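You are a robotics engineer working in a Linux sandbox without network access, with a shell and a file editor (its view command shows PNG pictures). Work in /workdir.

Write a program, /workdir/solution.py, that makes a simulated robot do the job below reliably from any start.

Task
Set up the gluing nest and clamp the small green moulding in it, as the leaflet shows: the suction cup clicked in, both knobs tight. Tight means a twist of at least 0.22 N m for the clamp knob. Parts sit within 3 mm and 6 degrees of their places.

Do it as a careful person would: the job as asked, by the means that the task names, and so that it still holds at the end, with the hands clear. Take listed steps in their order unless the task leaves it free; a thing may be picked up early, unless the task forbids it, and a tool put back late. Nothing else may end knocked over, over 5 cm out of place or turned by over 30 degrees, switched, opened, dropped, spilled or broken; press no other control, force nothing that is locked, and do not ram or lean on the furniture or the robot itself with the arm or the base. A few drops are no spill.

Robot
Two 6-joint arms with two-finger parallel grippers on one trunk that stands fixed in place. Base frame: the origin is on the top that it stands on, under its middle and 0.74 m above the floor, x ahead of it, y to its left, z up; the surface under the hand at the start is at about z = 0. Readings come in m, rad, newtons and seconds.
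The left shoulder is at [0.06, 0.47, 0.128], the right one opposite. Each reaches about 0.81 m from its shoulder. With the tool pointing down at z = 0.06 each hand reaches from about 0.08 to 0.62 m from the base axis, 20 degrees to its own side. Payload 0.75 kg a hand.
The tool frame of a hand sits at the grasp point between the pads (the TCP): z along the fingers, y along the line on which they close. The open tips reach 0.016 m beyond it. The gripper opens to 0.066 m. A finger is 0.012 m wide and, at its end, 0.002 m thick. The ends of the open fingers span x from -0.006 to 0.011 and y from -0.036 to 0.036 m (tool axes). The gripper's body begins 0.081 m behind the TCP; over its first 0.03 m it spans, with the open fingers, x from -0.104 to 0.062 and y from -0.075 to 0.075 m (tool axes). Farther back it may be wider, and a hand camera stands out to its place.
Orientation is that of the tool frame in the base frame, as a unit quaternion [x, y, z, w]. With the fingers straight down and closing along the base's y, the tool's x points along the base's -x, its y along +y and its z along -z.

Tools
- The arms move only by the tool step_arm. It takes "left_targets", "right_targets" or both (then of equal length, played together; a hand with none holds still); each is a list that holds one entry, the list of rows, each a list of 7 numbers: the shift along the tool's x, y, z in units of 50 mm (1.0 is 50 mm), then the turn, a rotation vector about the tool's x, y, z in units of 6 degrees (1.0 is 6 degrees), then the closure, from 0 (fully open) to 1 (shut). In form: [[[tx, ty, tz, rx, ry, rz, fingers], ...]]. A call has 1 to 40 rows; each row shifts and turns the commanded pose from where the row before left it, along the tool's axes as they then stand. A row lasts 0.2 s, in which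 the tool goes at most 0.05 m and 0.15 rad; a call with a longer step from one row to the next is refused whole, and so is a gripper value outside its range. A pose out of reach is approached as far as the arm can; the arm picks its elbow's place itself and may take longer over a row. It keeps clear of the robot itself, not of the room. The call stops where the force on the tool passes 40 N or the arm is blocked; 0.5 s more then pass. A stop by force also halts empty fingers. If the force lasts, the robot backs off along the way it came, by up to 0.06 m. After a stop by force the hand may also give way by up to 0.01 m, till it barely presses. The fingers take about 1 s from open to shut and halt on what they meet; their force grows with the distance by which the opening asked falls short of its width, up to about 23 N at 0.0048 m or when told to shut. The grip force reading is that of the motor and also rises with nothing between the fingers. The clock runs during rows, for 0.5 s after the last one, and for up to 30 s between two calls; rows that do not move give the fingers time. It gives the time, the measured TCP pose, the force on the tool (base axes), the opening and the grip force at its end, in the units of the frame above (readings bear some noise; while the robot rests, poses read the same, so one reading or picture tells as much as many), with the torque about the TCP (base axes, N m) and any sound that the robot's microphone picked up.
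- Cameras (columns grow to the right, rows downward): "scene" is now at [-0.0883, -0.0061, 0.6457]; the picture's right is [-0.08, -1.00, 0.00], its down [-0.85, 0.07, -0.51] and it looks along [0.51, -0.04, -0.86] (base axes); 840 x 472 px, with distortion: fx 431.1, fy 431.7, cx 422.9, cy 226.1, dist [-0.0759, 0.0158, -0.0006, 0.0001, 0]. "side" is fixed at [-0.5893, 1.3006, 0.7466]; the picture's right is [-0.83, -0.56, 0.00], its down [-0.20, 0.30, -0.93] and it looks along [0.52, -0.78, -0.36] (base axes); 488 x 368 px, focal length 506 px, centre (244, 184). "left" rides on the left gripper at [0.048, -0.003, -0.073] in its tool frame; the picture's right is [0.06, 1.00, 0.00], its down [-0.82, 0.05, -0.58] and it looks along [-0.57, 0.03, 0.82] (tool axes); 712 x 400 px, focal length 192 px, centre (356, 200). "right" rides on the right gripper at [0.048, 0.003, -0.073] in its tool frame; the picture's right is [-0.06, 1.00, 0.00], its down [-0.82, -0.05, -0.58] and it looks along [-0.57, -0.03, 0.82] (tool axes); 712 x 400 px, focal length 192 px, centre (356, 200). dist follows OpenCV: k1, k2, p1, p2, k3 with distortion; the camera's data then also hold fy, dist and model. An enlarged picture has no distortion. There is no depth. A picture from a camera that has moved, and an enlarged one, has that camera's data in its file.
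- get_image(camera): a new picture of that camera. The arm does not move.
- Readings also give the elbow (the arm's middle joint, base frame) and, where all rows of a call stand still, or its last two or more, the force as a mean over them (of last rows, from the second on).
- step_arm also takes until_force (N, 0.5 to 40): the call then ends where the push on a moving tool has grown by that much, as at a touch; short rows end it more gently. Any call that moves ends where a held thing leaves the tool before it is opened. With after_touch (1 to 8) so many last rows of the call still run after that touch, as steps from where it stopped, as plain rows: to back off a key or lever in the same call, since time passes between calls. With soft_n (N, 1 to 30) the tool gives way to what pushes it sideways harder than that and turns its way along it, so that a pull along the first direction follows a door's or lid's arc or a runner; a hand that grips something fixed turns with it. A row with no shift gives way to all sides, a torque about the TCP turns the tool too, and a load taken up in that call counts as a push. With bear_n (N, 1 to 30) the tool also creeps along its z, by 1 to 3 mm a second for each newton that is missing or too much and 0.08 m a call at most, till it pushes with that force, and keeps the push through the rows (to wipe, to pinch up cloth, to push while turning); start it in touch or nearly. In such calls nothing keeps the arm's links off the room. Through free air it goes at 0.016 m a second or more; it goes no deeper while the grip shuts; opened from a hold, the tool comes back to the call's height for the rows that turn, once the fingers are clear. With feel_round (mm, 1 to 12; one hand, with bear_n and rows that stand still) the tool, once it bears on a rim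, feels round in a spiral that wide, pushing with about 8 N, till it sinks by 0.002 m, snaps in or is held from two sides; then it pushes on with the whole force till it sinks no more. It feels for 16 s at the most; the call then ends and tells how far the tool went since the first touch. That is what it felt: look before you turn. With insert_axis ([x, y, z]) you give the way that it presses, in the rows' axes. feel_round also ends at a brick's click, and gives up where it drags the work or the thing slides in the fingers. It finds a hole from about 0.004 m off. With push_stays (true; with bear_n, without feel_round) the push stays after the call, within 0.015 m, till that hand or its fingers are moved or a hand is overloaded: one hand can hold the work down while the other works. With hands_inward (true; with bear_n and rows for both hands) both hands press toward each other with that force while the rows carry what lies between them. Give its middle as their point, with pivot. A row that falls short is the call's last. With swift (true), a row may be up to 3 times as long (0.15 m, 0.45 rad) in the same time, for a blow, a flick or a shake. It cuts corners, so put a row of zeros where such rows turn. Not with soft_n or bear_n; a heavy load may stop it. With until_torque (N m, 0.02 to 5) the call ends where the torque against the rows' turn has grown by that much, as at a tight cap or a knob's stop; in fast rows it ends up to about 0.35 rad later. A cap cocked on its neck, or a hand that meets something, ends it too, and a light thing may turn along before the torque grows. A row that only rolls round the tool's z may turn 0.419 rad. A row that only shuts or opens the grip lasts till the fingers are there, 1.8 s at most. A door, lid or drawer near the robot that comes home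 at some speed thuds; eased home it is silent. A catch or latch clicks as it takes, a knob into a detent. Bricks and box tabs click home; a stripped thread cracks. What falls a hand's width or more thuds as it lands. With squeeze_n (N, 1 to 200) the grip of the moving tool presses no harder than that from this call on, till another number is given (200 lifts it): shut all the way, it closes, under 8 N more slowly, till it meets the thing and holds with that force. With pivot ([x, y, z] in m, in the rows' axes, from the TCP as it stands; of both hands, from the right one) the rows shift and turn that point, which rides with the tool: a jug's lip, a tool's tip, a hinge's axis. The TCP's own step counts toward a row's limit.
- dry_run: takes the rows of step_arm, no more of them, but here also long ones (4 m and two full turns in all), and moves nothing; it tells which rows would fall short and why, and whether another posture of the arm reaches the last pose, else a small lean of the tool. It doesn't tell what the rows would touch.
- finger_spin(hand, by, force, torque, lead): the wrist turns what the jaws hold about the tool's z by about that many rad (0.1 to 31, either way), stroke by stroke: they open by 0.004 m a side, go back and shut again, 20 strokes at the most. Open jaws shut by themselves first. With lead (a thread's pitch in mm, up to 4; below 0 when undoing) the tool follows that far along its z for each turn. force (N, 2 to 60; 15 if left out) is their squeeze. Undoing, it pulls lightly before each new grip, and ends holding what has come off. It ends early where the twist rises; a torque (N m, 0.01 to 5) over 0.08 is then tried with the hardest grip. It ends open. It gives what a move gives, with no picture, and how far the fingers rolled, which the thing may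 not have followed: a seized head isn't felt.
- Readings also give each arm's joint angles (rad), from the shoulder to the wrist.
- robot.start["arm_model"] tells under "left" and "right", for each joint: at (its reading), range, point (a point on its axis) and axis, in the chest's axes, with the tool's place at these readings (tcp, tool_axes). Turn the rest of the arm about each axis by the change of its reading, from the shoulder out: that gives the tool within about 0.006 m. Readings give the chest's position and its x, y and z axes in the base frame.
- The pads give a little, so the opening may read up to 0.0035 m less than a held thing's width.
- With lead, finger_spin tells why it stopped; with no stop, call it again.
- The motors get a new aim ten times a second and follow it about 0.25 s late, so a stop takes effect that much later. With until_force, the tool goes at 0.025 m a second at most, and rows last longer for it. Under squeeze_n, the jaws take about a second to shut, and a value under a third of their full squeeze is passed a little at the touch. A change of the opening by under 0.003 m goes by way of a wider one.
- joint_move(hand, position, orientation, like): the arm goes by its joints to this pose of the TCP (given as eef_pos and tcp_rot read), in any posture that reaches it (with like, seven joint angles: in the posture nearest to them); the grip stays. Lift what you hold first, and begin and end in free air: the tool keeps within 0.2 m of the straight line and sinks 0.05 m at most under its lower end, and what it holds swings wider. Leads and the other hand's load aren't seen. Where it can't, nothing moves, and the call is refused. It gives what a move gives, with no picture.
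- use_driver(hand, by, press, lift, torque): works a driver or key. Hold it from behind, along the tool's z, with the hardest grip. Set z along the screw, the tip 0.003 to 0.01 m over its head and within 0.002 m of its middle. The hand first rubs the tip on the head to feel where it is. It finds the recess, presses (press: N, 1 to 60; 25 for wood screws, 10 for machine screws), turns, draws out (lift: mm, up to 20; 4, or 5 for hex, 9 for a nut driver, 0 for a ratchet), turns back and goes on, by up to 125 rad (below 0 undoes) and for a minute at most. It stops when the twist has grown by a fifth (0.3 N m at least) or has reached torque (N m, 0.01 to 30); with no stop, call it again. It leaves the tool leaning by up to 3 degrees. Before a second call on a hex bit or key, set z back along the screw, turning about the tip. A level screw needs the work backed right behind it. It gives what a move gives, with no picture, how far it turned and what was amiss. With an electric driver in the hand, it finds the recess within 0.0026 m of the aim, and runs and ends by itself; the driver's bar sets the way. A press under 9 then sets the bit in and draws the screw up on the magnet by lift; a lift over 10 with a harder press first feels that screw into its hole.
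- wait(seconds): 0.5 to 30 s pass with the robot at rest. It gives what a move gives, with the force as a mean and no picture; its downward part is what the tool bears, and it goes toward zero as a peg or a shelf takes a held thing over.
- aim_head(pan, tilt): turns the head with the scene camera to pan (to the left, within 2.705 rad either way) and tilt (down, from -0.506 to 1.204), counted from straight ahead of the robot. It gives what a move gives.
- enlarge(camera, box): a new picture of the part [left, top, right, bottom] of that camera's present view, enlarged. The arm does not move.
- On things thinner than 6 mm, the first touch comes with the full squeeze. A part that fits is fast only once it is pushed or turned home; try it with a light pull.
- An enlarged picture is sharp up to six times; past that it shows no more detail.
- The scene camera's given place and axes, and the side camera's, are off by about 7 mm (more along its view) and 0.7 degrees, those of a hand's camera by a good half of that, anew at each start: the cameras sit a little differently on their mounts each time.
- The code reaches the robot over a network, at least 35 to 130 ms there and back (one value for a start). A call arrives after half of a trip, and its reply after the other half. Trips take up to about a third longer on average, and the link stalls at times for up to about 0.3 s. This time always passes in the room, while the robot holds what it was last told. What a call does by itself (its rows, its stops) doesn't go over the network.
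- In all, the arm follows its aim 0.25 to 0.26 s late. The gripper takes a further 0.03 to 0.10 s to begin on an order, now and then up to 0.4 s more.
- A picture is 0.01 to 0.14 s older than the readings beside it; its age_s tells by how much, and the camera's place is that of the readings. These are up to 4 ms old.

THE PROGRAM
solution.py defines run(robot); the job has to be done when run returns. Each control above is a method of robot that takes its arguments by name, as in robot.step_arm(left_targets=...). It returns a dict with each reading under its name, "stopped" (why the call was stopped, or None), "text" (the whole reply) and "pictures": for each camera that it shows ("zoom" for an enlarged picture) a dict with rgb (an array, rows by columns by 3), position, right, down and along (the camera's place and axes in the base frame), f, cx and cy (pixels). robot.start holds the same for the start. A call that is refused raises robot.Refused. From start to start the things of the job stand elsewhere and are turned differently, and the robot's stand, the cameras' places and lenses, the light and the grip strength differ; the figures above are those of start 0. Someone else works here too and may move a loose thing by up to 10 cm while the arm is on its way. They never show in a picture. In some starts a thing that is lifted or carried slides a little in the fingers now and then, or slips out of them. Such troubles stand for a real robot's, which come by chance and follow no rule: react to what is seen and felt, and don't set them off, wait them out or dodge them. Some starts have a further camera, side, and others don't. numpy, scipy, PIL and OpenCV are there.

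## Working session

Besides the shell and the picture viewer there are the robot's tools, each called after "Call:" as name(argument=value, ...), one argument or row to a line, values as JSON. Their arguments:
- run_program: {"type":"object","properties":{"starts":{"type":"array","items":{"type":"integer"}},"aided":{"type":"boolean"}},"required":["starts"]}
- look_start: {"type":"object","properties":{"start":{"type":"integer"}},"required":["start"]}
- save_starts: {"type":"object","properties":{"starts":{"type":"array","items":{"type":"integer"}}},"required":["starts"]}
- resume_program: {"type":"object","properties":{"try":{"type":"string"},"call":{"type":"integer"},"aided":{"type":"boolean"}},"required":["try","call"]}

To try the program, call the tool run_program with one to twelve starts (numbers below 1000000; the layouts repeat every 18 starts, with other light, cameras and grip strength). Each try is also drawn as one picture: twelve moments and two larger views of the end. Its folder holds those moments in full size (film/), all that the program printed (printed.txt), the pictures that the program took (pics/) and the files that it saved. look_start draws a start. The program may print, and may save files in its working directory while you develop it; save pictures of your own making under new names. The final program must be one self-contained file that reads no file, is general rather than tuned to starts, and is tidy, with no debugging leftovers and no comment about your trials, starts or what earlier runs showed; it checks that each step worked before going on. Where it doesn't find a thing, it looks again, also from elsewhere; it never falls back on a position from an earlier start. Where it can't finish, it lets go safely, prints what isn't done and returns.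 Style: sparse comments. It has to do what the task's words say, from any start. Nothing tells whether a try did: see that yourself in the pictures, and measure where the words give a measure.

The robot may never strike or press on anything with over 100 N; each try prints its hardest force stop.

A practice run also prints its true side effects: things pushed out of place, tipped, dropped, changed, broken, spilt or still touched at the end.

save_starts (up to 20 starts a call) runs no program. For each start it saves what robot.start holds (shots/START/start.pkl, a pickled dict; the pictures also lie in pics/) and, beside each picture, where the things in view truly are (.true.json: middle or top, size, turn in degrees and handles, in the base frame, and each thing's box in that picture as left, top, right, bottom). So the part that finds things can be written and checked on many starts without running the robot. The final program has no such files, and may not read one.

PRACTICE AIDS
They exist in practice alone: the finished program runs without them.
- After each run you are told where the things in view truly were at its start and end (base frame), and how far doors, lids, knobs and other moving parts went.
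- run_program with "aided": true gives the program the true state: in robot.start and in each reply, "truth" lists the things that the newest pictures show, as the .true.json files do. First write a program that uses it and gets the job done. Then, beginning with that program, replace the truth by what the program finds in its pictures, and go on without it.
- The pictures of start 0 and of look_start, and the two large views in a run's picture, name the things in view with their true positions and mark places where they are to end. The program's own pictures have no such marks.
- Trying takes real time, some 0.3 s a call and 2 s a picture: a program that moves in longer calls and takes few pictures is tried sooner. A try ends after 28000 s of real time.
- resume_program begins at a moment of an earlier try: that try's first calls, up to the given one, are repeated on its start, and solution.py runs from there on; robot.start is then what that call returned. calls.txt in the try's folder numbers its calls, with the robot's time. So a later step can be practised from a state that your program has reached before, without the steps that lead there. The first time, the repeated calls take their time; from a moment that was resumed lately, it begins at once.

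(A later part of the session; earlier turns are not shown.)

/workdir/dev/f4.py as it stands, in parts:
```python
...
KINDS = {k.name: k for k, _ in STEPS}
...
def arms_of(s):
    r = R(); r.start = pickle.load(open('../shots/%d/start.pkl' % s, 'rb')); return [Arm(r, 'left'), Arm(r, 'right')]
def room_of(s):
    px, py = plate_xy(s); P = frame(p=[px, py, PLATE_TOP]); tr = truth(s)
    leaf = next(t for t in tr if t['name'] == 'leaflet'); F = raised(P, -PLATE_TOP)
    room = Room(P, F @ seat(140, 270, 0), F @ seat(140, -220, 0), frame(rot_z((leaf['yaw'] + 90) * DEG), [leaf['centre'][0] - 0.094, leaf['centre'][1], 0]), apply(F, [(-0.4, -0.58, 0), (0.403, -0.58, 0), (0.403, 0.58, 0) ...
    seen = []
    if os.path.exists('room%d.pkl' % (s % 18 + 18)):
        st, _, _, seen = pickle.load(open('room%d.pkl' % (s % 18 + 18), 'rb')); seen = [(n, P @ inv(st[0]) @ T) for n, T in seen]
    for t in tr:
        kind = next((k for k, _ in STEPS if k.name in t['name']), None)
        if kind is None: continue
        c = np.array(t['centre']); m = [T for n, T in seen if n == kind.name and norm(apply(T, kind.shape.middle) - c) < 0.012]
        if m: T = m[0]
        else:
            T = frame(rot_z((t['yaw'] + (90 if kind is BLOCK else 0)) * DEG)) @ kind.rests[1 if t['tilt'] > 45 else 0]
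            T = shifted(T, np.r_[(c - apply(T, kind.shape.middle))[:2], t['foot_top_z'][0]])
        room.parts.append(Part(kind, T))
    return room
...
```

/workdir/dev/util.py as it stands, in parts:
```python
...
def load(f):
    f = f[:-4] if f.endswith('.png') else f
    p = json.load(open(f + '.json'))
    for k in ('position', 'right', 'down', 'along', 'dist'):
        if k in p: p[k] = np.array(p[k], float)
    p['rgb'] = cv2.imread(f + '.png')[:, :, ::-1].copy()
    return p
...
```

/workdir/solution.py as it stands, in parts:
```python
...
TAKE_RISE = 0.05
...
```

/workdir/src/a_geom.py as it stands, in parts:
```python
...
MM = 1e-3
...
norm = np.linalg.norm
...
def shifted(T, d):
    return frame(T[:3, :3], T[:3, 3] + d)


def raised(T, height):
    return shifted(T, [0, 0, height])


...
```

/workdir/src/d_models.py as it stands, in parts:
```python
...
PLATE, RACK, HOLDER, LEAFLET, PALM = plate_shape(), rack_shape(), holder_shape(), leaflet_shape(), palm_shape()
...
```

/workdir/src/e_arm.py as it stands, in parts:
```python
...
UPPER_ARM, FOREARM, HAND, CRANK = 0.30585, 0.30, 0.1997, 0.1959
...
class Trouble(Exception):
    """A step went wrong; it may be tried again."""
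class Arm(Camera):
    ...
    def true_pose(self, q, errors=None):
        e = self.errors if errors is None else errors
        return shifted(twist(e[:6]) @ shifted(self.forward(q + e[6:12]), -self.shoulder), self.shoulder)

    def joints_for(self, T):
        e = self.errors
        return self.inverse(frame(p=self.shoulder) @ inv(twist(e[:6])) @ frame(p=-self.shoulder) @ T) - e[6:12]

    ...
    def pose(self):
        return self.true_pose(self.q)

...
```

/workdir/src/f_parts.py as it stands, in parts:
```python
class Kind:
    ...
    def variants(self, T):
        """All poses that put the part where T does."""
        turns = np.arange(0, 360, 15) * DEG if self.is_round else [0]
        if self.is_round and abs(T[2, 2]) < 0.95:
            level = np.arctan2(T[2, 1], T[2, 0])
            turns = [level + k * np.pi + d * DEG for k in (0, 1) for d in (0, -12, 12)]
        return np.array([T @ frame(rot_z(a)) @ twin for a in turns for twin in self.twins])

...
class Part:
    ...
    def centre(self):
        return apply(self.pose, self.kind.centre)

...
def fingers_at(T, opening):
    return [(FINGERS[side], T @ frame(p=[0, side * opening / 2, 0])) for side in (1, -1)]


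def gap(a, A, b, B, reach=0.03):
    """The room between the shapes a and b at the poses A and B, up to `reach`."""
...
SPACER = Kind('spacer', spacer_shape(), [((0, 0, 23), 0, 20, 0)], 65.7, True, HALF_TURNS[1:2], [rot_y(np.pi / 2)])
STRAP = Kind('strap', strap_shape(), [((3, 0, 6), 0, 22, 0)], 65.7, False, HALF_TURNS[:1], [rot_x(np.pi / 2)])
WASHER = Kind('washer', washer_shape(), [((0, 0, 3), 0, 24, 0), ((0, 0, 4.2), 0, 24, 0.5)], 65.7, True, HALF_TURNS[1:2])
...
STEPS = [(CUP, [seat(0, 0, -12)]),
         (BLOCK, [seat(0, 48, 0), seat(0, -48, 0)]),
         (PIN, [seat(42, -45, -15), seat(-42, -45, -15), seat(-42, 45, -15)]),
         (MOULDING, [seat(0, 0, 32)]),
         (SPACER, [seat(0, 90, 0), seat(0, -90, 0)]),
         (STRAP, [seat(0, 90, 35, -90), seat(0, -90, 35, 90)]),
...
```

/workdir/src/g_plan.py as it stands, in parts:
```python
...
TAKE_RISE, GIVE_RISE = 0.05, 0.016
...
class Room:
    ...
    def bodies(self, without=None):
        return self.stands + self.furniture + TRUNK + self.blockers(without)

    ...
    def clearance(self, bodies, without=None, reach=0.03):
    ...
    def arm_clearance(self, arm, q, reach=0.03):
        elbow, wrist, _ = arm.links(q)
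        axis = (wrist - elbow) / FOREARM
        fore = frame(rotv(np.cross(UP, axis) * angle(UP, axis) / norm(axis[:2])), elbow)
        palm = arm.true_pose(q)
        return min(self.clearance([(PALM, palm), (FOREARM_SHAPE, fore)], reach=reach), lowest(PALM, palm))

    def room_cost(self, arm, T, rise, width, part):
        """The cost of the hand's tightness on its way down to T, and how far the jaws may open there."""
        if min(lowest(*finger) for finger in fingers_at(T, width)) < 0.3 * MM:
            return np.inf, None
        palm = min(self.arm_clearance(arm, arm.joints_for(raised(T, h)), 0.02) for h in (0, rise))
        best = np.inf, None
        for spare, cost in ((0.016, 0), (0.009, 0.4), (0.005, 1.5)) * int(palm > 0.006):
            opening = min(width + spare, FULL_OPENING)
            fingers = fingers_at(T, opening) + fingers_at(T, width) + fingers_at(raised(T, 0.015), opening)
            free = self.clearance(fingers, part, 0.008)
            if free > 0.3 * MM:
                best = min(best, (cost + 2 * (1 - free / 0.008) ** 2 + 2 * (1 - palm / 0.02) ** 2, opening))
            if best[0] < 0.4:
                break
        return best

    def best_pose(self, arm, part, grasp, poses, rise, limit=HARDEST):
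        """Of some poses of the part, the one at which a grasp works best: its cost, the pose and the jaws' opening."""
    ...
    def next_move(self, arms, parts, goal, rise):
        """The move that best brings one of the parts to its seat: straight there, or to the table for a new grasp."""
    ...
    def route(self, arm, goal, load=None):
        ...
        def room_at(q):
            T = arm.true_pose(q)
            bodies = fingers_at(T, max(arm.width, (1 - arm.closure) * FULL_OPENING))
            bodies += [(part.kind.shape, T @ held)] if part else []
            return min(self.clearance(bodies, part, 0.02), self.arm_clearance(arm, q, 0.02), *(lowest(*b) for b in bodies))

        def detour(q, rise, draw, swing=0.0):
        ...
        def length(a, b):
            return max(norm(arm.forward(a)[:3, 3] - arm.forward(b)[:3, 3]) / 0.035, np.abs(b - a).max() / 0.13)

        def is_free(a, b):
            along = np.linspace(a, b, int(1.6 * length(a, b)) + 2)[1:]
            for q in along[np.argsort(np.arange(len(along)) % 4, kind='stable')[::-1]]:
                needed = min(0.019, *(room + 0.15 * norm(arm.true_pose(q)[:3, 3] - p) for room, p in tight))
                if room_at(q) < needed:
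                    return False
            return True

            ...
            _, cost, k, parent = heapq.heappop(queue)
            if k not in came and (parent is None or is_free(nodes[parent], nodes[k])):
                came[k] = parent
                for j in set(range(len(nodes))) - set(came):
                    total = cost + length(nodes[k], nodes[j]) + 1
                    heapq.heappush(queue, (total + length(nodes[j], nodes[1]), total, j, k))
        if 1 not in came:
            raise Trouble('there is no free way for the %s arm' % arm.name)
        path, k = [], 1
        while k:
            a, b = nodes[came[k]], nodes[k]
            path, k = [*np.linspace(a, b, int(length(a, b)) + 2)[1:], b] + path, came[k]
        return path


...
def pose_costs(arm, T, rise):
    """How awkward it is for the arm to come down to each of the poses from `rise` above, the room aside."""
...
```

```bash
cd /workdir/dev && export OMP_NUM_THREADS=1 && cat > f5.py <<'E'
from f4 import *
s = int(sys.argv[1]); name = sys.argv[2]
room, arms = room_of(s), arms_of(s)
kind = KINDS[name]
order = [k for k, _ in STEPS]
# earlier parts are seated
for k, seats in STEPS[:order.index(kind)]:
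    for p, st in zip([p for p in room.parts if p.kind is k], seats): p.pose = room.plate @ st; p.seat = st
print('plate', room.plate[:3, 3], 'leaf', room.furniture[0][1][:3, 3])
for p in room.parts:
    if p.kind is not kind: continue
    print(p.centre * 1e3, 'axes x', p.pose[:3, 0], 'z', p.pose[:3, 2])
    for arm in arms:
        out = []
        for g in kind.grasps:
            V = kind.variants(p.pose); pc = pose_costs(arm, V @ g.pose, TAKE_RISE)
            if np.isfinite(pc.min()):
                c, T, o = room.best_pose(arm, p, g, V, TAKE_RISE)
                k = pc.argmin(); H = V[k] @ g.pose
                out.append('t%.0f pc%.1f c%.1f arm%.0f/%.0f fin%.1f' % (np.degrees(np.arctan2(g.pose[0, 2], -g.pose[2, 2])), pc.min(), c, room.arm_clearance(arm, arm.joints_for(H)) * 1e3, room.arm_clearance(arm, arm.joints_for(raised(H, .05))) * 1e3, room.clearance(fingers_at(H, g.width + .005), p) * 1e3))
        print('  ', arm.name, '; '.join(out))
E
python3 f5.py 15 strap; python3 f5.py 8 'nest pin'; python3 f5.py 7 'nest pin'; python3 f5.py 7 strap; python3 f5.py 17 knob
```

```text
plate [ 0.238 -0.05   0.02 ] leaf [ 0.434 -0.089  0.   ]
[ 345.9144 -127.6024    6.0154] axes x [-0.0408 -0.9992  0.0044] z [-0.0019  0.0045  1.    ]
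   left t150 pc1.1 c14.0 arm6/30 fin-2.2; t140 pc1.7 c14.0 arm-3/13 fin-4.2; t130 pc2.6 c14.0 arm-13/7 fin-7.0; t120 pc3.6 c14.0 arm-28/6 fin-9.9; t60 pc3.6 c14.0 arm-16/15 fin-7.3; t50 pc2.5 c14.0 arm-8/15 fin-4.8; t40 pc1.6 c14.0 arm4/27 fin-2.9; t30 pc1.1 c14.0 arm14/30 fin-1.9; t30 pc1.1 c14.0 arm6/30 fin-2.2; t40 pc1.7 c14.0 arm-3/13 fin-4.2; t50 pc2.6 c14.0 arm-13/7 fin-7.0; t60 pc3.6 c14.0 arm-28/6 fin-9.9; t120 pc3.6 c14.0 arm-16/15 fin-7.3; t130 pc2.5 c14.0 arm-8/15 fin-4.8; t140 pc1.6 c14.0 arm4/27 fin-2.9; t150 pc1.1 c14.0 arm14/30 fin-1.9
   right t170 pc0.1 c14.0 arm27/30 fin-0.2; t160 pc0.4 c14.0 arm12/30 fin-0.9; t150 pc0.9 c14.0 arm6/30 fin-2.2; t140 pc1.8 c14.0 arm-3/13 fin-4.2; t40 pc1.9 c14.0 arm4/27 fin-2.9; t30 pc1.0 c14.0 arm14/30 fin-1.9; t20 pc0.6 c14.0 arm23/30 fin-0.2; t10 pc0.3 c14.0 arm28/30 fin-0.3; t0 pc0.1 c14.0 arm28/30 fin0.3; t-10 pc0.2 c14.0 arm28/30 fin-1.1; t-20 pc0.5 c14.0 arm28/30 fin-1.5; t-30 pc0.9 c14.0 arm20/30 fin-3.8; t-40 pc1.6 c14.0 arm4/30 fin-5.4; t-50 pc2.5 c14.0 arm-4/20 fin-7.9; t-60 pc3.7 c14.0 arm-26/3 fin-8.8; t-120 pc3.8 c14.0 arm-3/16 fin-8.1; t-130 pc2.5 c14.0 arm4/26 fin-5.6; t-140 pc1.6 c14.0 arm12/30 fin-4.2; t-150 pc0.9 c14.0 arm19/30 fin-2.4; t-160 pc0.4 c14.0 arm28/30 fin-1.1; t-170 pc0.1 c14.0 arm28/30 fin-1.0; t-180 pc0.0 c14.0 arm28/30 fin0.3; t-170 pc0.2 c14.0 arm28/30 fin-1.1; t-160 pc0.5 c14.0 arm28/30 fin-1.5; t-150 pc0.9 c14.0 arm20/30 fin-3.8; t-140 pc1.6 c14.0 arm4/30 fin-5.4; t-130 pc2.5 c14.0 arm-4/20 fin-7.9; t-120 pc3.7 c14.0 arm-26/3 fin-8.8; t-60 pc3.8 c14.0 arm-3/16 fin-8.1; t-50 pc2.5 c14.0 arm4/26 fin-5.6; t-40 pc1.6 c14.0 arm12/30 fin-4.2; t-30 pc0.9 c14.0 arm19/30 fin-2.4; t-20 pc0.4 c14.0 arm28/30 fin-1.1; t-10 pc0.1 c14.0 arm28/30 fin-1.0; t0 pc0.0 c14.0 arm28/30 fin0.3; t10 pc0.1 c14.0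 arm27/30 fin-0.2; t20 pc0.4 c14.0 arm12/30 fin-0.9; t30 pc0.9 c14.0 arm6/30 fin-2.2; t40 pc1.8 c14.0 arm-3/13 fin-4.2; t140 pc1.9 c14.0 arm4/27 fin-2.9; t150 pc1.0 c14.0 arm14/30 fin-1.9; t160 pc0.6 c14.0 arm23/30 fin-0.2; t170 pc0.3 c14.0 arm28/30 fin-0.3; t180 pc0.1 c14.0 arm28/30 fin0.3
[ 248.8281 -417.3015    6.0758] axes x [-0.2918 -0.9565  0.0042] z [-0.01    0.0074  0.9999]
   left 
   right t170 pc0.2 c0.2 arm30/30 fin30.0; t160 pc0.5 c0.5 arm30/30 fin30.0; t150 pc1.0 c1.0 arm22/30 fin30.0; t140 pc1.7 c1.9 arm13/30 fin30.0; t130 pc2.6 c14.0 arm-3/22 fin30.0; t120 pc3.6 c14.0 arm-28/14 fin30.0; t60 pc4.4 c14.0 arm-4/30 fin30.0; t50 pc3.1 c14.0 arm14/30 fin30.0; t40 pc2.0 c2.0 arm30/30 fin30.0; t30 pc1.2 c1.2 arm30/30 fin30.0; t20 pc0.6 c0.6 arm30/30 fin30.0; t10 pc0.3 c0.3 arm30/30 fin30.0; t0 pc0.2 c0.2 arm27/27 fin30.0; t-10 pc0.3 c0.3 arm17/25 fin30.0; t-20 pc0.6 c0.6 arm16/18 fin25.5; t-30 pc1.0 c1.2 arm14/14 fin19.4; t-40 pc1.7 c1.9 arm14/14 fin15.1; t-50 pc2.6 c14.0 arm-2/14 fin13.7; t-60 pc3.6 c14.0 arm-27/14 fin11.7; t-120 pc4.4 c14.0 arm-3/14 fin11.9; t-130 pc2.8 c14.0 arm14/14 fin13.9; t-140 pc1.8 c2.0 arm14/14 fin18.7; t-150 pc1.1 c1.3 arm14/16 fin20.7; t-160 pc0.6 c0.6 arm17/21 fin30.0; t-170 pc0.2 c0.2 arm27/27 fin30.0; t-180 pc0.1 c0.1 arm30/30 fin30.0; t-170 pc0.3 c0.3 arm17/25 fin30.0; t-160 pc0.6 c0.6 arm16/18 fin25.5; t-150 pc1.0 c1.2 arm14/14 fin19.4; t-140 pc1.7 c1.9 arm14/14 fin15.1; t-130 pc2.6 c14.0 arm-2/14 fin13.7; t-120 pc3.6 c14.0 arm-27/14 fin11.7; t-60 pc4.4 c14.0 arm-3/14 fin11.9; t-50 pc2.8 c14.0 arm14/14 fin13.9; t-40 pc1.8 c2.0 arm14/14 fin18.7; t-30 pc1.1 c1.3 arm14/16 fin20.7; t-20 pc0.6 c0.6 arm17/21 fin30.0; t-10 pc0.2 c0.2 arm27/27 fin30.0; t0 pc0.1 c0.1 arm30/30 fin30.0; t10 pc0.2 c0.2 arm30/30 fin30.0; t20 pc0.5 c0.5 arm30/30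 fin30.0; t30 pc1.0 c1.0 arm22/30 fin30.0; t40 pc1.7 c1.9 arm13/30 fin30.0; t50 pc2.6 c14.0 arm-3/22 fin30.0; t60 pc3.6 c14.0 arm-28/14 fin30.0; t120 pc4.4 c14.0 arm-4/30 fin30.0; t130 pc3.1 c14.0 arm14/30 fin30.0; t140 pc2.0 c2.0 arm30/30 fin30.0; t150 pc1.2 c1.2 arm30/30 fin30.0; t160 pc0.6 c0.6 arm30/30 fin30.0; t170 pc0.3 c0.3 arm30/30 fin30.0; t180 pc0.2 c0.2 arm27/27 fin30.0
plate [ 0.238 -0.05   0.02 ] leaf [ 0.429 -0.04   0.   ]
[372.     402.       1.0994] axes x [ 0.1632 -0.0057 -0.9866] z [-0.986   0.0344 -0.1633]
   left t120 pc2.6 c14.0 arm30/30 fin27.1; t110 pc2.1 c14.0 arm30/30 fin27.8; t100 pc1.9 c14.0 arm30/30 fin29.4; t90 pc1.0 c14.0 arm30/30 fin30.0; t80 pc1.0 c14.0 arm30/30 fin30.0; t70 pc2.8 c14.0 arm30/30 fin28.4; t60 pc3.6 c14.0 arm13/30 fin28.1; t-60 pc3.6 c14.0 arm24/30 fin28.1; t-70 pc2.8 c14.0 arm30/30 fin27.4; t-80 pc0.6 c14.0 arm30/30 fin30.0; t-90 pc0.1 c14.0 arm30/30 fin30.0; t-100 pc0.0 c14.0 arm30/30 fin30.0; t-110 pc0.1 c14.0 arm30/30 fin30.0; t-120 pc0.4 c14.0 arm30/30 fin30.0; t150 pc4.9 c14.0 arm4/23 fin26.5; t140 pc3.9 c14.0 arm22/20 fin27.2; t130 pc3.2 c14.0 arm30/30 fin26.8; t120 pc2.5 c14.0 arm30/30 fin27.4; t110 pc2.1 c14.0 arm30/30 fin27.9; t100 pc1.9 c14.0 arm30/30 fin29.6; t90 pc0.9 c14.0 arm30/30 fin30.0; t80 pc1.0 c14.0 arm30/30 fin30.0; t70 pc2.8 c14.0 arm30/30 fin28.4; t60 pc3.6 c14.0 arm12/30 fin28.6; t-60 pc3.5 c14.0 arm23/30 fin28.8; t-70 pc2.8 c14.0 arm30/30 fin27.9; t-80 pc0.7 c14.0 arm30/30 fin30.0; t-90 pc0.1 c14.0 arm30/30 fin30.0; t-100 pc0.0 c14.0 arm30/30 fin30.0; t-110 pc0.1 c14.0 arm30/30 fin30.0; t-120 pc0.4 c14.0 arm30/30 fin30.0; t-130 pc0.9 c14.0 arm30/30 fin30.0; t-140 pc1.6 c14.0 arm15/20 fin30.0
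   right 
[375.    75.    28.65] axes x [ 0.1392 -0.9903  0.    ] z [0. 0. 1.]
   left t60 pc3.6 c14.0 arm-40/-18 fin-2.0; t50 pc2.5 c2.6 arm11/27 fin17.2; t40 pc1.6 c1.6 arm17/30 fin18.7; t30 pc0.9 c0.9 arm30/30 fin19.5; t20 pc0.4 c0.4 arm30/30 fin21.0; t10 pc0.1 c0.1 arm30/30 fin22.1; t0 pc0.0 c0.0 arm27/30 fin23.3; t-10 pc0.1 c0.1 arm18/30 fin24.8; t-20 pc0.4 c0.4 arm30/30 fin28.4; t-30 pc0.9 c0.9 arm-51/-28 fin14.5; t-40 pc1.6 c1.7 arm10/30 fin20.5; t-50 pc2.5 c14.0 arm-43/-26 fin-4.8; t-60 pc3.5 c14.0 arm-14/2 fin12.3; t60 pc3.6 c4.5 arm1/30 fin22.5; t50 pc2.5 c2.5 arm11/30 fin21.1; t40 pc1.6 c1.6 arm21/30 fin23.1; t30 pc0.9 c0.9 arm30/30 fin22.4; t20 pc0.4 c0.4 arm30/30 fin24.0; t10 pc0.1 c0.1 arm30/30 fin24.7; t0 pc0.0 c0.0 arm30/30 fin25.9; t-10 pc0.1 c0.1 arm21/30 fin27.0; t-20 pc0.4 c0.4 arm-28/-5 fin23.4; t-30 pc0.9 c0.9 arm-47/-24 fin20.6; t-40 pc1.6 c1.6 arm13/30 fin25.8; t-50 pc2.5 c3.0 arm-39/-25 fin-1.1; t-60 pc3.5 c14.0 arm-11/3 fin18.5
   right t60 pc3.6 c14.0 arm-6/16 fin22.9; t50 pc2.5 c2.9 arm11/19 fin20.8; t40 pc1.6 c1.6 arm23/30 fin25.9; t30 pc0.9 c0.9 arm29/30 fin24.0; t20 pc0.4 c0.4 arm30/30 fin23.5; t-20 pc0.5 c0.5 arm30/30 fin28.4; t-30 pc1.0 c1.0 arm14/30 fin26.7; t-40 pc1.6 c2.2 arm-11/10 fin20.7; t-50 pc2.5 c14.0 arm-8/-3 fin17.9; t-60 pc3.5 c14.0 arm-14/-5 fin12.1; t60 pc3.6 c14.0 arm0/12 fin21.7; t50 pc2.5 c2.7 arm11/23 fin25.1; t40 pc1.6 c1.6 arm26/30 fin26.8; t30 pc0.9 c0.9 arm30/30 fin27.9; t20 pc0.4 c0.4 arm30/30 fin26.1; t-20 pc0.6 c0.6 arm30/30 fin28.9; t-30 pc1.0 c1.0 arm18/30 fin30.0; t-40 pc1.6 c1.7 arm-10/16 fin24.1; t-50 pc2.5 c14.0 arm-16/6 fin9.3; t-60 pc3.6 c14.0 arm-14/-4 fin18.0
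[441.   208.    28.65] axes x [ 0.7986 -0.6018  0.    ] z [0. 0. 1.]
   left t60 pc3.6 c3.6 arm22/14 fin26.2; t50 pc2.5 c2.6 arm17/30 fin16.7; t40 pc1.6 c1.6 arm30/30 fin15.9; t30 pc0.9 c0.9 arm27/30 fin20.4; t20 pc0.4 c0.4 arm17/30 fin19.1; t10 pc0.1 c0.1 arm-2/13 fin17.3; t0 pc0.0 c0.2 arm-19/-5 fin14.7; t-10 pc0.1 c0.2 arm-39/-23 fin9.0; t-20 pc0.4 c0.4 arm-56/-42 fin-1.8; t-30 pc0.9 c0.9 arm-39/-22 fin-18.3; t-40 pc1.6 c1.6 arm-32/-9 fin-12.5; t-50 pc2.5 c2.5 arm8/-29 fin20.0; t-60 pc3.5 c14.0 arm-2/30 fin11.5; t60 pc3.6 c3.6 arm8/30 fin10.8; t50 pc2.5 c2.5 arm24/30 fin21.0; t40 pc1.6 c1.6 arm30/30 fin16.9; t30 pc0.9 c0.9 arm26/30 fin23.4; t20 pc0.4 c0.4 arm21/30 fin20.7; t10 pc0.1 c0.1 arm-0/16 fin19.1; t0 pc0.0 c0.2 arm-17/-3 fin16.5; t-10 pc0.1 c0.2 arm-35/-23 fin12.1; t-20 pc0.4 c0.4 arm-52/-42 fin1.8; t-30 pc0.9 c0.9 arm-15/-23 fin8.4; t-40 pc1.6 c1.6 arm-28/-5 fin-8.9; t-50 pc2.5 c2.5 arm2/-28 fin18.1; t-60 pc3.5 c4.4 arm5/30 fin18.6
   right 
plate [0.338 0.05  0.02 ] leaf [0.525 0.162 0.   ]
[392.0266 406.2669  28.6029] axes x [0.9999 0.0083 0.0097] z [-0.0096 -0.0092  0.9999]
   left t60 pc3.6 c3.6 arm14/30 fin20.0; t50 pc2.5 c2.5 arm30/30 fin24.0; t40 pc1.6 c1.6 arm30/30 fin27.9; t30 pc1.0 c1.0 arm30/30 fin30.0; t20 pc0.5 c0.5 arm30/30 fin30.0; t10 pc0.1 c0.1 arm30/30 fin30.0; t0 pc0.0 c0.0 arm30/30 fin30.0; t-10 pc0.1 c0.1 arm30/30 fin30.0; t-20 pc0.4 c0.4 arm30/30 fin30.0; t-30 pc0.8 c0.8 arm30/30 fin28.3; t-40 pc1.5 c1.5 arm30/30 fin25.2; t-50 pc2.4 c2.4 arm26/30 fin19.8; t-60 pc3.5 c14.0 arm1/30 fin14.6; t60 pc3.6 c3.6 arm20/30 fin26.5; t50 pc2.5 c2.5 arm30/30 fin29.8; t40 pc1.6 c1.6 arm30/30 fin30.0; t30 pc1.0 c1.0 arm30/30 fin30.0; t20 pc0.5 c0.5 arm30/30 fin30.0; t10 pc0.1 c0.1 arm30/30 fin30.0; t0 pc0.0 c0.0 arm30/30 fin30.0; t-10 pc0.1 c0.1 arm30/30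 fin30.0; t-20 pc0.4 c0.4 arm30/30 fin30.0; t-30 pc0.8 c0.8 arm30/30 fin30.0; t-40 pc1.5 c1.5 arm30/30 fin29.5; t-50 pc2.4 c2.4 arm30/30 fin26.1; t-60 pc3.5 c4.1 arm9/30 fin22.4
   right 
[477.7492  12.4909  28.5746] axes x [0.9999 0.0084 0.0082] z [-0.0082 -0.0019  1.    ]
   left t60 pc3.6 c4.1 arm-20/2 fin10.4; t50 pc2.5 c2.6 arm-12/11 fin16.7; t40 pc1.6 c1.7 arm-3/20 fin18.8; t30 pc0.9 c0.9 arm25/30 fin30.0; t20 pc0.5 c0.5 arm30/30 fin29.9; t-20 pc0.6 c0.6 arm30/30 fin28.4; t-30 pc1.0 c1.1 arm16/28 fin27.5; t-40 pc1.7 c1.7 arm-8/14 fin18.8; t-50 pc2.5 c14.0 arm-17/5 fin13.5; t-60 pc3.6 c14.0 arm-26/-3 fin7.1; t60 pc3.6 c3.9 arm-17/6 fin14.1; t50 pc2.5 c2.6 arm-8/15 fin18.9; t40 pc1.6 c1.7 arm1/23 fin21.0; t30 pc0.9 c0.9 arm30/30 fin30.0; t20 pc0.5 c0.5 arm30/30 fin30.0; t-20 pc0.6 c0.6 arm30/30 fin30.0; t-30 pc1.0 c1.0 arm20/30 fin30.0; t-40 pc1.7 c1.7 arm-5/18 fin21.0; t-50 pc2.5 c3.0 arm-14/9 fin17.2; t-60 pc3.6 c14.0 arm-22/0 fin10.8
   right t60 pc3.6 c3.8 arm-4/17 fin14.4; t50 pc2.5 c2.6 arm2/24 fin21.1; t40 pc1.6 c1.6 arm14/30 fin25.7; t30 pc0.9 c0.9 arm25/30 fin29.0; t20 pc0.5 c0.5 arm30/30 fin28.8; t-20 pc0.7 c0.8 arm14/30 fin28.0; t-30 pc1.0 c1.1 arm-6/30 fin25.5; t-40 pc1.7 c1.8 arm-4/24 fin24.8; t-50 pc2.5 c14.0 arm-13/-10 fin18.1; t-60 pc3.6 c14.0 arm-15/-11 fin12.8; t60 pc3.6 c3.7 arm2/16 fin19.3; t50 pc2.5 c2.6 arm5/26 fin26.9; t40 pc1.6 c1.6 arm19/30 fin30.0; t30 pc0.9 c0.9 arm30/30 fin30.0; t20 pc0.6 c0.6 arm30/30 fin30.0; t-20 pc0.8 c0.8 arm18/30 fin30.0; t-30 pc1.0 c1.0 arm0/30 fin29.6; t-40 pc1.7 c1.7 arm4/24 fin28.9; t-50 pc2.6 c14.0 arm-13/-4 fin23.6; t-60 pc3.6 c14.0 arm-11/-11 fin18.4
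[400.     481.      -0.9006] axes x [ 0.1287  0.1006 -0.9866] z [-0.7774 -0.6074 -0.1633]
   left t120 pc0.6 c14.0 arm30/30 fin30.0; t110 pc0.2 c14.0 arm30/30 fin20.6; t100 pc0.1 c14.0 arm30/30 fin13.8; t90 pc0.2 c14.0 arm27/30 fin8.8; t80 pc0.5 c14.0 arm19/30 fin6.7; t70 pc1.0 c14.0 arm18/30 fin6.8; t60 pc1.5 c14.0 arm15/30 fin5.8; t50 pc2.4 c14.0 arm-8/30 fin4.4; t40 pc3.8 c14.0 arm-33/15 fin3.6; t-40 pc4.2 c14.0 arm-10/30 fin3.6; t-50 pc2.5 c14.0 arm8/30 fin4.4; t-60 pc1.6 c14.0 arm17/30 fin7.0; t-70 pc1.0 c14.0 arm18/30 fin7.0; t-80 pc0.4 c14.0 arm20/30 fin7.4; t-90 pc0.1 c14.0 arm28/30 fin11.5; t-100 pc0.0 c14.0 arm30/30 fin16.8; t-110 pc0.1 c14.0 arm30/30 fin22.7; t-120 pc0.4 c14.0 arm30/30 fin30.0; t150 pc2.9 c14.0 arm5/30 fin30.0; t140 pc1.9 c14.0 arm23/30 fin30.0; t130 pc1.2 c14.0 arm30/30 fin29.5; t120 pc0.6 c14.0 arm30/30 fin26.1; t110 pc0.2 c14.0 arm30/30 fin16.5; t100 pc0.1 c14.0 arm30/30 fin12.4; t90 pc0.2 c14.0 arm26/30 fin7.2; t80 pc0.5 c14.0 arm23/30 fin7.0; t70 pc1.0 c14.0 arm21/30 fin6.1; t60 pc1.5 c14.0 arm12/30 fin6.8; t50 pc2.4 c14.0 arm-10/30 fin5.6; t40 pc3.7 c14.0 arm-34/12 fin5.3; t-40 pc4.1 c14.0 arm-11/30 fin5.3; t-50 pc2.5 c14.0 arm7/30 fin5.6; t-60 pc1.6 c14.0 arm21/30 fin7.0; t-70 pc1.0 c14.0 arm21/30 fin6.1; t-80 pc0.4 c14.0 arm19/30 fin7.0; t-90 pc0.1 c14.0 arm28/30 fin10.3; t-100 pc0.0 c14.0 arm30/30 fin12.4; t-110 pc0.1 c14.0 arm30/30 fin19.5; t-120 pc0.4 c14.0 arm30/30 fin28.8; t-130 pc0.9 c14.0 arm30/30 fin30.0; t-140 pc1.6 c14.0 arm13/30 fin30.0
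   right 
plate [0.338 0.05  0.02 ] leaf [0.525 0.162 0.   ]
[ 673.5486 -169.5282    6.0862] axes x [0.9107 0.4131 0.0026] z [-0.0073  0.0099  0.9999]
   left 
   right t40 pc1.7 c2.3 arm30/9 fin30.0; t30 pc1.5 c2.3 arm26/8 fin30.0; t140 pc1.7 c2.3 arm30/9 fin30.0; t150 pc1.5 c2.3 arm26/8 fin30.0
[ 393.9566 -277.9563    6.0031] axes x [-0.2563 -0.9666  0.0052] z [-0.013   0.0089  0.9999]
   left 
   right t170 pc0.2 c0.2 arm30/30 fin30.0; t160 pc0.5 c0.5 arm30/30 fin30.0; t150 pc1.0 c1.0 arm18/30 fin25.5; t140 pc1.7 c2.1 arm11/30 fin17.8; t130 pc2.6 c14.0 arm-3/18 fin10.0; t120 pc4.1 c14.0 arm-28/10 fin3.8; t60 pc4.2 c14.0 arm-4/29 fin5.6; t50 pc2.8 c14.0 arm14/30 fin16.1; t40 pc1.8 c1.8 arm24/30 fin23.5; t30 pc1.2 c1.2 arm30/30 fin30.0; t20 pc0.7 c0.7 arm30/30 fin30.0; t10 pc0.3 c0.3 arm30/30 fin30.0; t0 pc0.2 c0.2 arm30/30 fin30.0; t-10 pc0.3 c0.3 arm30/30 fin30.0; t-20 pc0.6 c0.6 arm30/30 fin30.0; t-30 pc1.0 c1.0 arm30/30 fin30.0; t-40 pc1.7 c1.7 arm23/30 fin30.0; t-50 pc2.5 c14.0 arm-2/30 fin30.0; t-60 pc3.6 c14.0 arm-27/23 fin30.0; t-120 pc3.7 c14.0 arm-3/30 fin30.0; t-130 pc2.6 c14.0 arm15/30 fin30.0; t-140 pc1.7 c1.7 arm30/30 fin30.0; t-150 pc1.0 c1.0 arm30/30 fin30.0; t-160 pc0.5 c0.5 arm30/30 fin30.0; t-170 pc0.2 c0.2 arm30/30 fin30.0; t-180 pc0.1 c0.1 arm30/30 fin30.0; t-170 pc0.3 c0.3 arm30/30 fin30.0; t-160 pc0.6 c0.6 arm30/30 fin30.0; t-150 pc1.0 c1.0 arm30/30 fin30.0; t-140 pc1.7 c1.7 arm23/30 fin30.0; t-130 pc2.5 c14.0 arm-2/30 fin30.0; t-120 pc3.6 c14.0 arm-27/23 fin30.0; t-60 pc3.7 c14.0 arm-3/30 fin30.0; t-50 pc2.6 c14.0 arm15/30 fin30.0; t-40 pc1.7 c1.7 arm30/30 fin30.0; t-30 pc1.0 c1.0 arm30/30 fin30.0; t-20 pc0.5 c0.5 arm30/30 fin30.0; t-10 pc0.2 c0.2 arm30/30 fin30.0; t0 pc0.1 c0.1 arm30/30 fin30.0; t10 pc0.2 c0.2 arm30/30 fin30.0; t20 pc0.5 c0.5 arm30/30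 fin30.0; t30 pc1.0 c1.0 arm18/30 fin25.5; t40 pc1.7 c2.1 arm11/30 fin17.8; t50 pc2.6 c14.0 arm-3/18 fin10.0; t60 pc4.1 c14.0 arm-28/10 fin3.8; t120 pc4.2 c14.0 arm-4/29 fin5.6; t130 pc2.8 c14.0 arm14/30 fin16.1; t140 pc1.8 c1.8 arm24/30 fin23.5; t150 pc1.2 c1.2 arm30/30 fin30.0; t160 pc0.7 c0.7 arm30/30 fin30.0; t170 pc0.3 c0.3 arm30/30 fin30.0; t180 pc0.2 c0.2 arm30/30 fin30.0
plate [ 0.338 -0.05   0.02 ] leaf [ 0.523 -0.05   0.   ]
[ 458.   -444.     11.75] axes x [-0.7314 -0.682   0.    ] z [0. 0. 1.]
   left 
   right t60 pc3.6 c14.0 arm4/30 fin25.6; t50 pc2.5 c2.5 arm23/30 fin30.0; t40 pc1.6 c1.6 arm30/30 fin30.0; t30 pc0.9 c0.9 arm30/30 fin30.0; t20 pc0.4 c0.4 arm30/30 fin30.0; t10 pc0.1 c0.1 arm30/30 fin30.0; t0 pc0.0 c0.0 arm30/30 fin30.0; t-10 pc0.1 c0.1 arm30/30 fin30.0; t-20 pc0.4 c0.4 arm30/30 fin30.0; t-30 pc0.9 c0.9 arm23/30 fin30.0; t-40 pc1.6 c1.6 arm26/30 fin30.0; t-50 pc2.5 c14.0 arm6/30 fin30.0; t-60 pc3.5 c14.0 arm-19/30 fin26.1
[ 595.   -434.     11.75] axes x [-0.9063 -0.4226  0.    ] z [0. 0. 1.]
   left 
   right t60 pc3.6 c14.0 arm4/22 fin30.0; t50 pc2.5 c2.5 arm22/30 fin16.8; t40 pc1.6 c1.6 arm30/30 fin30.0; t30 pc0.9 c0.9 arm30/30 fin30.0; t20 pc0.4 c0.4 arm30/20 fin30.0; t10 pc0.1 c0.1 arm30/16 fin30.0; t0 pc0.0 c0.0 arm30/19 fin30.0; t-10 pc0.1 c0.1 arm5/7 fin30.0; t-20 pc0.4 c0.4 arm23/23 fin30.0; t-30 pc0.9 c0.9 arm10/8 fin30.0; t-40 pc1.6 c1.6 arm5/6 fin30.0; t-50 pc2.5 c14.0 arm6/30 fin30.0; t-60 pc3.5 c14.0 arm-19/30 fin30.0
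```

```bash
cd /workdir && python3 - <<'E'
import re
p='src/g_plan.py'; s=open(p).read()
s=s.replace("""            if free > 0.3 * MM:
                best = min(best, (cost + 2 * (1 - free / 0.008) ** 2 + 2 * (1 - palm / 0.02) ** 2, opening))
""","""            if free > -MM:
                cost += 2 * (1 - free / 0.008) ** 2 + 2.5 * max(1 - free / MM, 0) + 2 * (1 - palm / 0.02) ** 2
                best = min(best, (cost, opening))
""")
open(p,'w').write(s)
p='src/f_parts.py'; s=open(p).read()
s=s.replace("[((3, 0, 6), 0, 22, 0)]","[((3, 0, 6), 0, 22, 0), ((3, 0, 9), 0, 22, 0.8)]")
open(p,'w').write(s)
p='dev/f4.py'; s=open(p).read()
s=s.replace("t['foot_top_z'][0]])","t['foot_top_z'][0] if t['tilt'] < 10 else 0])")
open(p,'w').write(s)
E
cd dev; export OMP_NUM_THREADS=1; cat > f6.py <<'E'
from f4 import *
s = int(sys.argv[1]); name = sys.argv[2]
room, arms = room_of(s), arms_of(s)
kind = KINDS[name]
p = max((p for p in room.parts if p.kind is kind), key=lambda p: p.centre[0])
st = dict(STEPS)[kind][0]
plan = room.next_move(arms, [p], room.plate @ st, kind.entry - st[2, 3] + GIVE_RISE)
arm = plan.arm; T = raised(plan.start @ plan.grasp.pose, TAKE_RISE); print(T, arm.joints_for(T))
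for dz in (0, -0.02):
  for draw in np.arange(0, 0.2, 0.02):
    out = T[:3, 3] - T[:3, 2] * HAND - arm.shoulder; out[2] = 0
    H = shifted(T, -out / norm(out) * draw + [0, 0, dz]); q = arm.joints_for(H)
    d = [(min(gap(PALM, H, *b), 0.03), k) for k, b in enumerate(room.bodies())]
    print(dz, '%.2f' % draw, 'arm %.1f' % (room.arm_clearance(arm, q) * 1e3), 'palm', min(d), 'fing %.1f' % (room.clearance(fingers_at(H, 0.04)) * 1e3))
E
python3 f6.py 7 strap; python3 f6.py 17 knob
```

```text
[[-0.785  -0.413   0.4617  0.6725]
 [-0.3627  0.9106  0.198  -0.1698]
 [-0.5022 -0.012  -0.8647  0.0687]
 [ 0.      0.      0.      1.    ]] [ 0.4644  0.9769  0.6109 -0.0347  1.0285  0.0453]
0 0.00 arm 7.5 palm (np.float64(0.007530560215966681), 4) fing 30.0
0 0.02 arm 8.5 palm (np.float64(0.008519778769336378), 4) fing 30.0
0 0.04 arm 10.5 palm (np.float64(0.010498215876075773), 4) fing 30.0
0 0.06 arm 16.1 palm (np.float64(0.016073315772563962), 4) fing 30.0
0 0.08 arm 30.0 palm (0.03, 0) fing 30.0
0 0.10 arm 30.0 palm (0.03, 0) fing 30.0
0 0.12 arm 30.0 palm (0.03, 0) fing 30.0
0 0.14 arm 30.0 palm (0.03, 0) fing 30.0
0 0.16 arm 30.0 palm (0.03, 0) fing 30.0
0 0.18 arm 30.0 palm (0.03, 0) fing 25.7
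-0.02 0.00 arm 26.1 palm (np.float64(0.026135572819420964), 4) fing 16.1
-0.02 0.02 arm 27.5 palm (np.float64(0.02753056021596667), 4) fing 16.0
-0.02 0.04 arm 28.5 palm (np.float64(0.028519778769336368), 4) fing 19.0
-0.02 0.06 arm 30.0 palm (0.03, 0) fing 22.4
-0.02 0.08 arm 30.0 palm (0.03, 0) fing 30.0
-0.02 0.10 arm 30.0 palm (0.03, 0) fing 30.0
-0.02 0.12 arm 30.0 palm (0.03, 0) fing 30.0
-0.02 0.14 arm 30.0 palm (0.03, 0) fing 26.8
-0.02 0.16 arm 30.0 palm (0.03, 0) fing 22.0
-0.02 0.18 arm 30.0 palm (0.03, 0) fing 15.7
[[-0.9848 -0.1736  0.      0.595 ]
 [-0.1736  0.9848  0.     -0.434 ]
 [ 0.      0.     -1.      0.077 ]
 [ 0.      0.      0.      1.    ]] [ 0.0672  0.7019  1.0092 -0.      1.4305 -0.1073]
0 0.00 arm 19.0 palm (np.float64(0.01899999999999999), 4) fing 30.0
0 0.02 arm 19.0 palm (np.float64(0.01899999999999999), 4) fing 30.0
0 0.04 arm 30.0 palm (0.03, 0) fing 30.0
0 0.06 arm 30.0 palm (0.03, 0) fing 30.0
0 0.08 arm 30.0 palm (0.03, 0) fing 30.0
0 0.10 arm 30.0 palm (0.03, 0) fing 30.0
0 0.12 arm 30.0 palm (0.03, 0) fing 30.0
0 0.14 arm 30.0 palm (0.03, 0) fing 30.0
0 0.16 arm 30.0 palm (0.03, 0) fing 30.0
0 0.18 arm 30.0 palm (0.03, 0) fing 30.0
-0.02 0.00 arm 30.0 palm (0.03, 0) fing 17.5
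-0.02 0.02 arm 30.0 palm (0.03, 0) fing 17.5
-0.02 0.04 arm 30.0 palm (0.03, 0) fing 23.9
-0.02 0.06 arm 30.0 palm (0.03, 0) fing 30.0
-0.02 0.08 arm 30.0 palm (0.03, 0) fing 30.0
-0.02 0.10 arm 30.0 palm (0.03, 0) fing 17.5
-0.02 0.12 arm 30.0 palm (0.03, 0) fing 17.5
-0.02 0.14 arm 30.0 palm (0.03, 0) fing 17.5
-0.02 0.16 arm 30.0 palm (0.03, 0) fing 17.5
-0.02 0.18 arm 30.0 palm (0.03, 0) fing 25.8
```

```bash
cd /workdir; grep -h "TEXT" runs/009_start*/say.txt runs/011_start*/say.txt runs/012_start4/say.txt | cut -c1-230 | sed 's/^ *[0-9.]* c[0-9]* p[0-9]* *//' | sort | uniq -c | sort -rn | head -20; python3 - <<'E'
import pickle
L=pickle.load(open('runs/009_start0/log.pkl','rb'))
for e in L:
    if e['tag']=='call' and e['r'].get('heard'): print(e['r']['heard'])
print([k for k in L[-1]['r'].keys()] if 'r' in L[-1] else '')
E
grep -h -A22 "PLAN suction" runs/009_start0/say.txt | cut -c1-170 | tail -14;  grep -h "check" runs/009_start*/say.txt runs/011_start*/say.txt | cut -c18-90 | head -40
```

```text
    110 TEXT step_arm hardest press of base, trunk or arm so far: 61 N
      3 TEXT step_arm heard: snap
      2 TEXT finger_spin fingers rolled: 14.992 | strokes: 6
      1 TEXT step_arm the right wrist leant on something, up to 99 N | hardest press of base, trunk or arm so far: 98 N | stopped in row 24 (right hand): the arm was blocked (hand on something outside); the commanded po
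      1 TEXT step_arm the right wrist leant on something, up to 40 N | hardest press of base, trunk or arm so far: 98 N | stopped in row 8 (right hand): the arm was blocked (hand on something outside); the commanded pos
      1 TEXT step_arm the right wrist leant on something, up to 25 N | hardest press of base, trunk or arm so far: 98 N
      1 TEXT step_arm the left wrist leant on something, up to 34 N | hardest press of base, trunk or arm so far: 61 N
      1 TEXT step_arm the left wrist leant on something, up to 33 N | hardest press of base, trunk or arm so far: 61 N
      1 TEXT step_arm the left forearm leant on something, up to 62 N | hardest press of base, trunk or arm so far: 61 N | stopped in row 3 (left hand): the arm was blocked (forearm on something outside); the commanded 
      1 TEXT step_arm stopped in row 33 (left hand): the force on the tool passed its limit at 45 N (the readings are from after the stop); the commanded pose is now the measured one
      1 TEXT step_arm stopped in row 27 (right hand): the force on the tool passed its limit at 60 N (the readings are from after the stop); the commanded pose is now the measured one
      1 TEXT step_arm stopped in row 10 (right hand): the torque grew by the amount asked; the commanded pose is now the measured one
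      1 TEXT finger_spin fingers rolled: 8.203 | strokes: 5 | stopped: the twist at the wrist rose to the torque asked for
      1 TEXT finger_spin fingers rolled: 2.618 | strokes: 2 | stopped: the grip shut on nothing
snap
['stopped', 'text', 'clock', 'left_eef_pos', 'left_tcp_rot', 'left_contact_force', 'left_ft_torque', 'left_width', 'left_gripper_force', 'left_joint angles', 'left_elbow', 'right_eef_pos', 'right_tcp_rot', 'right_contact_force', 'right_ft_torque', 'right_width', 'right_gripper_force', 'right_joint angles', 'right_elbow', "right joints allow a turn about the tool's z of", 'the right wrist leant on something, up to 40 N', 'chest position', 'chest axes', 'head pan, tilt', 'hardest press of base, trunk or arm so far', 'stops so far', 'stopped in row 8 (right hand)', 'truth']
  75.9 c49 p29   width 24.60
  75.9 c50 p30   plate True [-0.02  0.04  0.06]
  75.9 c51 p31   in hand 1.00 49 [0.08 0.04 0.   0.02 0.1  0.  ] sd [0.12 0.13 0.17 0.22 0.17 2.98]
  75.9 c51 p31       sink 2.06 13.89
  77.4 c52 p31       sink 0.79 5.09
  78.3 c53 p31       sink 0.15 1.64
  78.3 c53 p31   hover want 15.50 is [ 0.14  0.06 17.14] ang [ 0.05 -0.07  0.03] F [ 1.  -1.6  1.2] w 24.60
  81.1 c54 p31   seat want -2.00 is [ 0.21 -0.15  0.59] ang [-0.07 -0.12  0.  ] F [-0.3 -0.8  4.4] w 24.60
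  82.2 c55 p31    TEXT step_arm heard: snap
  82.2 c55 p31   push want 0.00 is [ 0.26 -0.23 -0.29] ang [-0.12 -0.14 -0.  ] F [-0.3  2.5 14.4] w 24.60
  83.4 c56 p31   relax want 0.00 is [ 0.27 -0.25 -0.2 ] ang [-0.13 -0.14 -0.  ] F [0.2 2.1 6.4] w 24.60
  85.8 c57 p31   open want 0.00 is [-0.18 -0.25 -0.4 ] ang [-0.16 -0.04  0.03] F [-0.4 -1.6  0.6] w 41.80
  89.7 c60 p32   check 0.94 44 [ 0.84  0.01 -0.67  0.11 -0.74 -0.  ]
  89.7 c60 p32 PLAN rest block right 0.45 tilt 0.00 width 40.00 56.00 56.00 secs 0.33
check 0.94 44 [ 0.84  0.01 -0.67  0.11 -0.74 -0.  ]
check 0.89 135 [-0.03  0.28  0.37  0.05 -0.46 -0.04]
 check 0.90 137 [-0.54 -0.32 -0.09 -0.35  0.23  0.37]
 check 0.89 125 [ 0.08  0.08  0.49  0.07 -0.61 -0.  ]
 check 0.91 133 [ 0.53 -0.07  0.41 -0.02 -0.32 -0.  ]
 check 0.86 268 [ 1.01  2.9   4.72 -3.81  2.91 -2.3 ]
 check 0.97 78 [-0.23  0.65 -2.41  0.28  2.05  0.  ]
 check 0.96 132 [ 0.63 -0.26 -3.73 -2.25 -5.67  0.48]
check 1.00 55 [-0.03 -0.11 -0.64  0.02  0.22  0.  ]
check 0.75 114 [ 0.42 -0.05  0.12 -0.08 -0.11  0.54]
 check 0.88 128 [-0.03  0.45  0.49  0.01 -0.54 -0.  ]
 check 0.27 24 [-0.02  2.   -6.47  3.8  -2.64 -0.  ]
check 0.96 47 [ 0.1   0.21 -0.43  0.    0.28  0.  ]
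check 0.94 143 [ 0.46  0.5   0.    0.03 -0.77 -0.53]
 check 0.91 134 [-0.37 -0.12  0.44 -0.03  0.48  0.31]
 check 0.97 143 [ 0.25 -0.22  0.63  0.02 -0.38  0.  ]
 check 0.97 141 [ 0.24 -0.06  0.82 -0.02 -0.33  0.  ]
 check 0.87 233 [ 0.69 -1.14  0.35 -0.03  0.01  0.15]
 check 0.96 135 [-0.99 -0.22  2.96  0.73  5.01 -0.59]
 check 0.97 137 [-0.02 -0.23 -2.77  0.37 -4.64 -0.68]
 check 0.69 38 [-0.93 -0.02  4.35 -4.17  2.96  0.02]
check 0.90 86 [ 0.69 -0.26  0.45  0.02  0.19  0.  ]
check 0.93 135 [ 0.54  0.16 -0.38 -1.55  0.5  -0.13]
 check 0.89 90 [ 0.23 -0.   -0.31  0.79 -0.03 -0.  ]
 check 0.76 128 [ 0.08 -0.16  7.66 -0.04 -0.07 -2.94]
check 0.82 70 [ 3.98 -0.35 -1.86  0.11 -6.04  0.  ]
check 0.92 130 [ 0.54 -0.03  0.35 -1.26 -0.29 -0.11]
check 0.86 89 [-0.37  0.13 -0.32 -0.48 -0.48  0.  ]
 check 0.73 122 [ 0.31 -0.22  0.41 -0.04 -0.3  -6.54]
```

```bash
cd /workdir && python3 - <<'E'
p='src/g_plan.py'; s=open(p).read()
old=s[s.index("        def is_free(a, b):"):s.index("        path, k = [], 1")]
new='''        def is_free(a, b, growth):
            along = np.linspace(a, b, int(1.6 * length(a, b)) + 2)[1:]
            for q in along[np.argsort(np.arange(len(along)) % 4, kind='stable')[::-1]]:
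                needed = min(0.019, *(room + growth * norm(arm.true_pose(q)[:3, 3] - p) for room, p in tight))
                if room_at(q) < needed:
                    return False
            return True

        def explore(growth):
            queue, came = [(0, 0, 0, None)], {}
            while queue and 1 not in came:
                _, cost, k, parent = heapq.heappop(queue)
                if k not in came and (parent is None or is_free(nodes[parent], nodes[k], growth)):
                    came[k] = parent
                    for j in set(range(len(nodes))) - set(came):
                        total = cost + length(nodes[k], nodes[j]) + 1
                        heapq.heappush(queue, (total + length(nodes[j], nodes[1]), total, j, k))
            return came

        tight = [(room_at(q) - 2.5 * MM, arm.true_pose(q)[:3, 3]) for q in ends]
        stages = [*itertools.product((0.04, 0.11, 0), (0.06, 0.15, 0)), (-0.012, 0.09), (0.1, 0.25), (0.2, 0.25),
                  (0.02, 0.04, 0.2), (0.02, 0.04, -0.2)]
        nodes = ends + [detour(q, *stage) for q in ends for stage in stages if any(stage)]
        came = next((came for came in map(explore, (0.15, 0.02)) if 1 in came), None)
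        if came is None:
            raise Trouble('there is no free way for the %s arm' % arm.name)
'''
s=s.replace(old,new)
open(p,'w').write(s)
E
cd dev; export OMP_NUM_THREADS=1; (python3 f4.py 7 8 0 1 2 3 4 5 6 > /tmp/a.txt 2>&1 &  python3 f4.py 15 17 9 10 11 12 13 14 16 > /tmp/b.txt 2>&1; wait); cat /tmp/a.txt /tmp/b.txt | cut -c1-330
```

```text
7 secs 14 rows 549 pin l 5.0 t49/50 o16; strap r 3.3 t30/30 o16; strap r 4.9 t30/30 o16; washer r 4.2 t30/30 o16; knob>via(160,-20,1.0) r 0.1 t1/0 o16
8 secs 23 rows 544 pin l 7.4 t41/60 o16; knob>via(380,-400,1.0) r 0.3 t10/10 o16
0 secs 18 rows 577 pin l 3.4 t40/40 o16; strap r 5.5 t40/40 o16; washer r 2.6 t20/20 o16; knob>via(120,20,1.0) r 0.0 t1/0 o16
1 secs 18 rows 616 pin>via(326,276,-0.2) l 0.4 t11/11 o16; pin l 5.0 t49/50 o16; knob>via(160,-20,1.0) r 0.0 t0/0 o16
2 secs 19 rows 584 knob>via(320,0,1.0) r 0.0 t1/0 o16
3 secs 22 rows 500 cup l 4.4 t41/40 o9; pin l 5.3 t49/50 o16
4 secs 16 rows 576 washer r 2.6 t20/20 o16; knob>via(120,20,1.0) r 0.0 t0/0 o16
5 secs 17 rows 536 washer r 2.6 t20/20 o16; knob>via(120,20,1.0) r 0.0 t0/0 o16
6 secs 20 rows 533 cup>via(340,379,0.2) l 0.5 t9/10 o16; cup l 3.2 t40/40 o16; washer r 3.4 t0/0 o16; washer r 3.8 t0/0 o16
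15 secs 23 rows 528 strap r 4.1 t0/0 o5
17 secs 16 rows 502 knob>via(160,-20,1.0) r 0.0 t0/0 o16
9 secs 18 rows 718 pin>via(126,184,-0.2) l 0.0 t0/1 o16; pin r 4.9 t49/50 o16; spacer r 3.5 t29/30 o16; washer r 4.2 t30/30 o16; knob>via(160,-20,1.0) r 0.1 t1/0 o16
10 secs 15 rows 518 washer r 2.8 t1/30 o16; knob>via(80,-80,1.0) r 0.0 t0/0 o16
11 secs 17 rows 614 cup>via(39,240,0.2) l 0.6 t10/10 o16; cup l 3.2 t40/40 o16; pin l 5.0 t50/50 o16; washer r 3.0 t20/20 o16
12 secs 17 rows 576 pin l 3.2 t30/30 o16; strap r 3.6 t30/30 o16; knob>via(160,-20,1.0) r 0.0 t0/0 o16
13 secs 16 rows 534 washer r 2.6 t20/20 o16; knob>via(120,20,1.0) r 0.0 t0/0 o16
14 secs 15 rows 588 pin l 6.1 t39/60 o16; pin>via(126,184,-0.2) l 0.0 t1/1 o16; pin r 5.0 t49/50 o16; spacer r 3.5 t30/30 o16; strap r 3.2 t30/30 o16; washer r 4.2 t30/30 o16
16 secs 28 rows 613 cup>via(39,140,0.2) l 0.1 t1/0 o16; cup l 3.2 t40/40 o16; pin l 8.2 t46/50 o16; strap r 3.4 t20/20 o16; knob>via(380,-400,1.0) r 0.4 t10/10 o16
```

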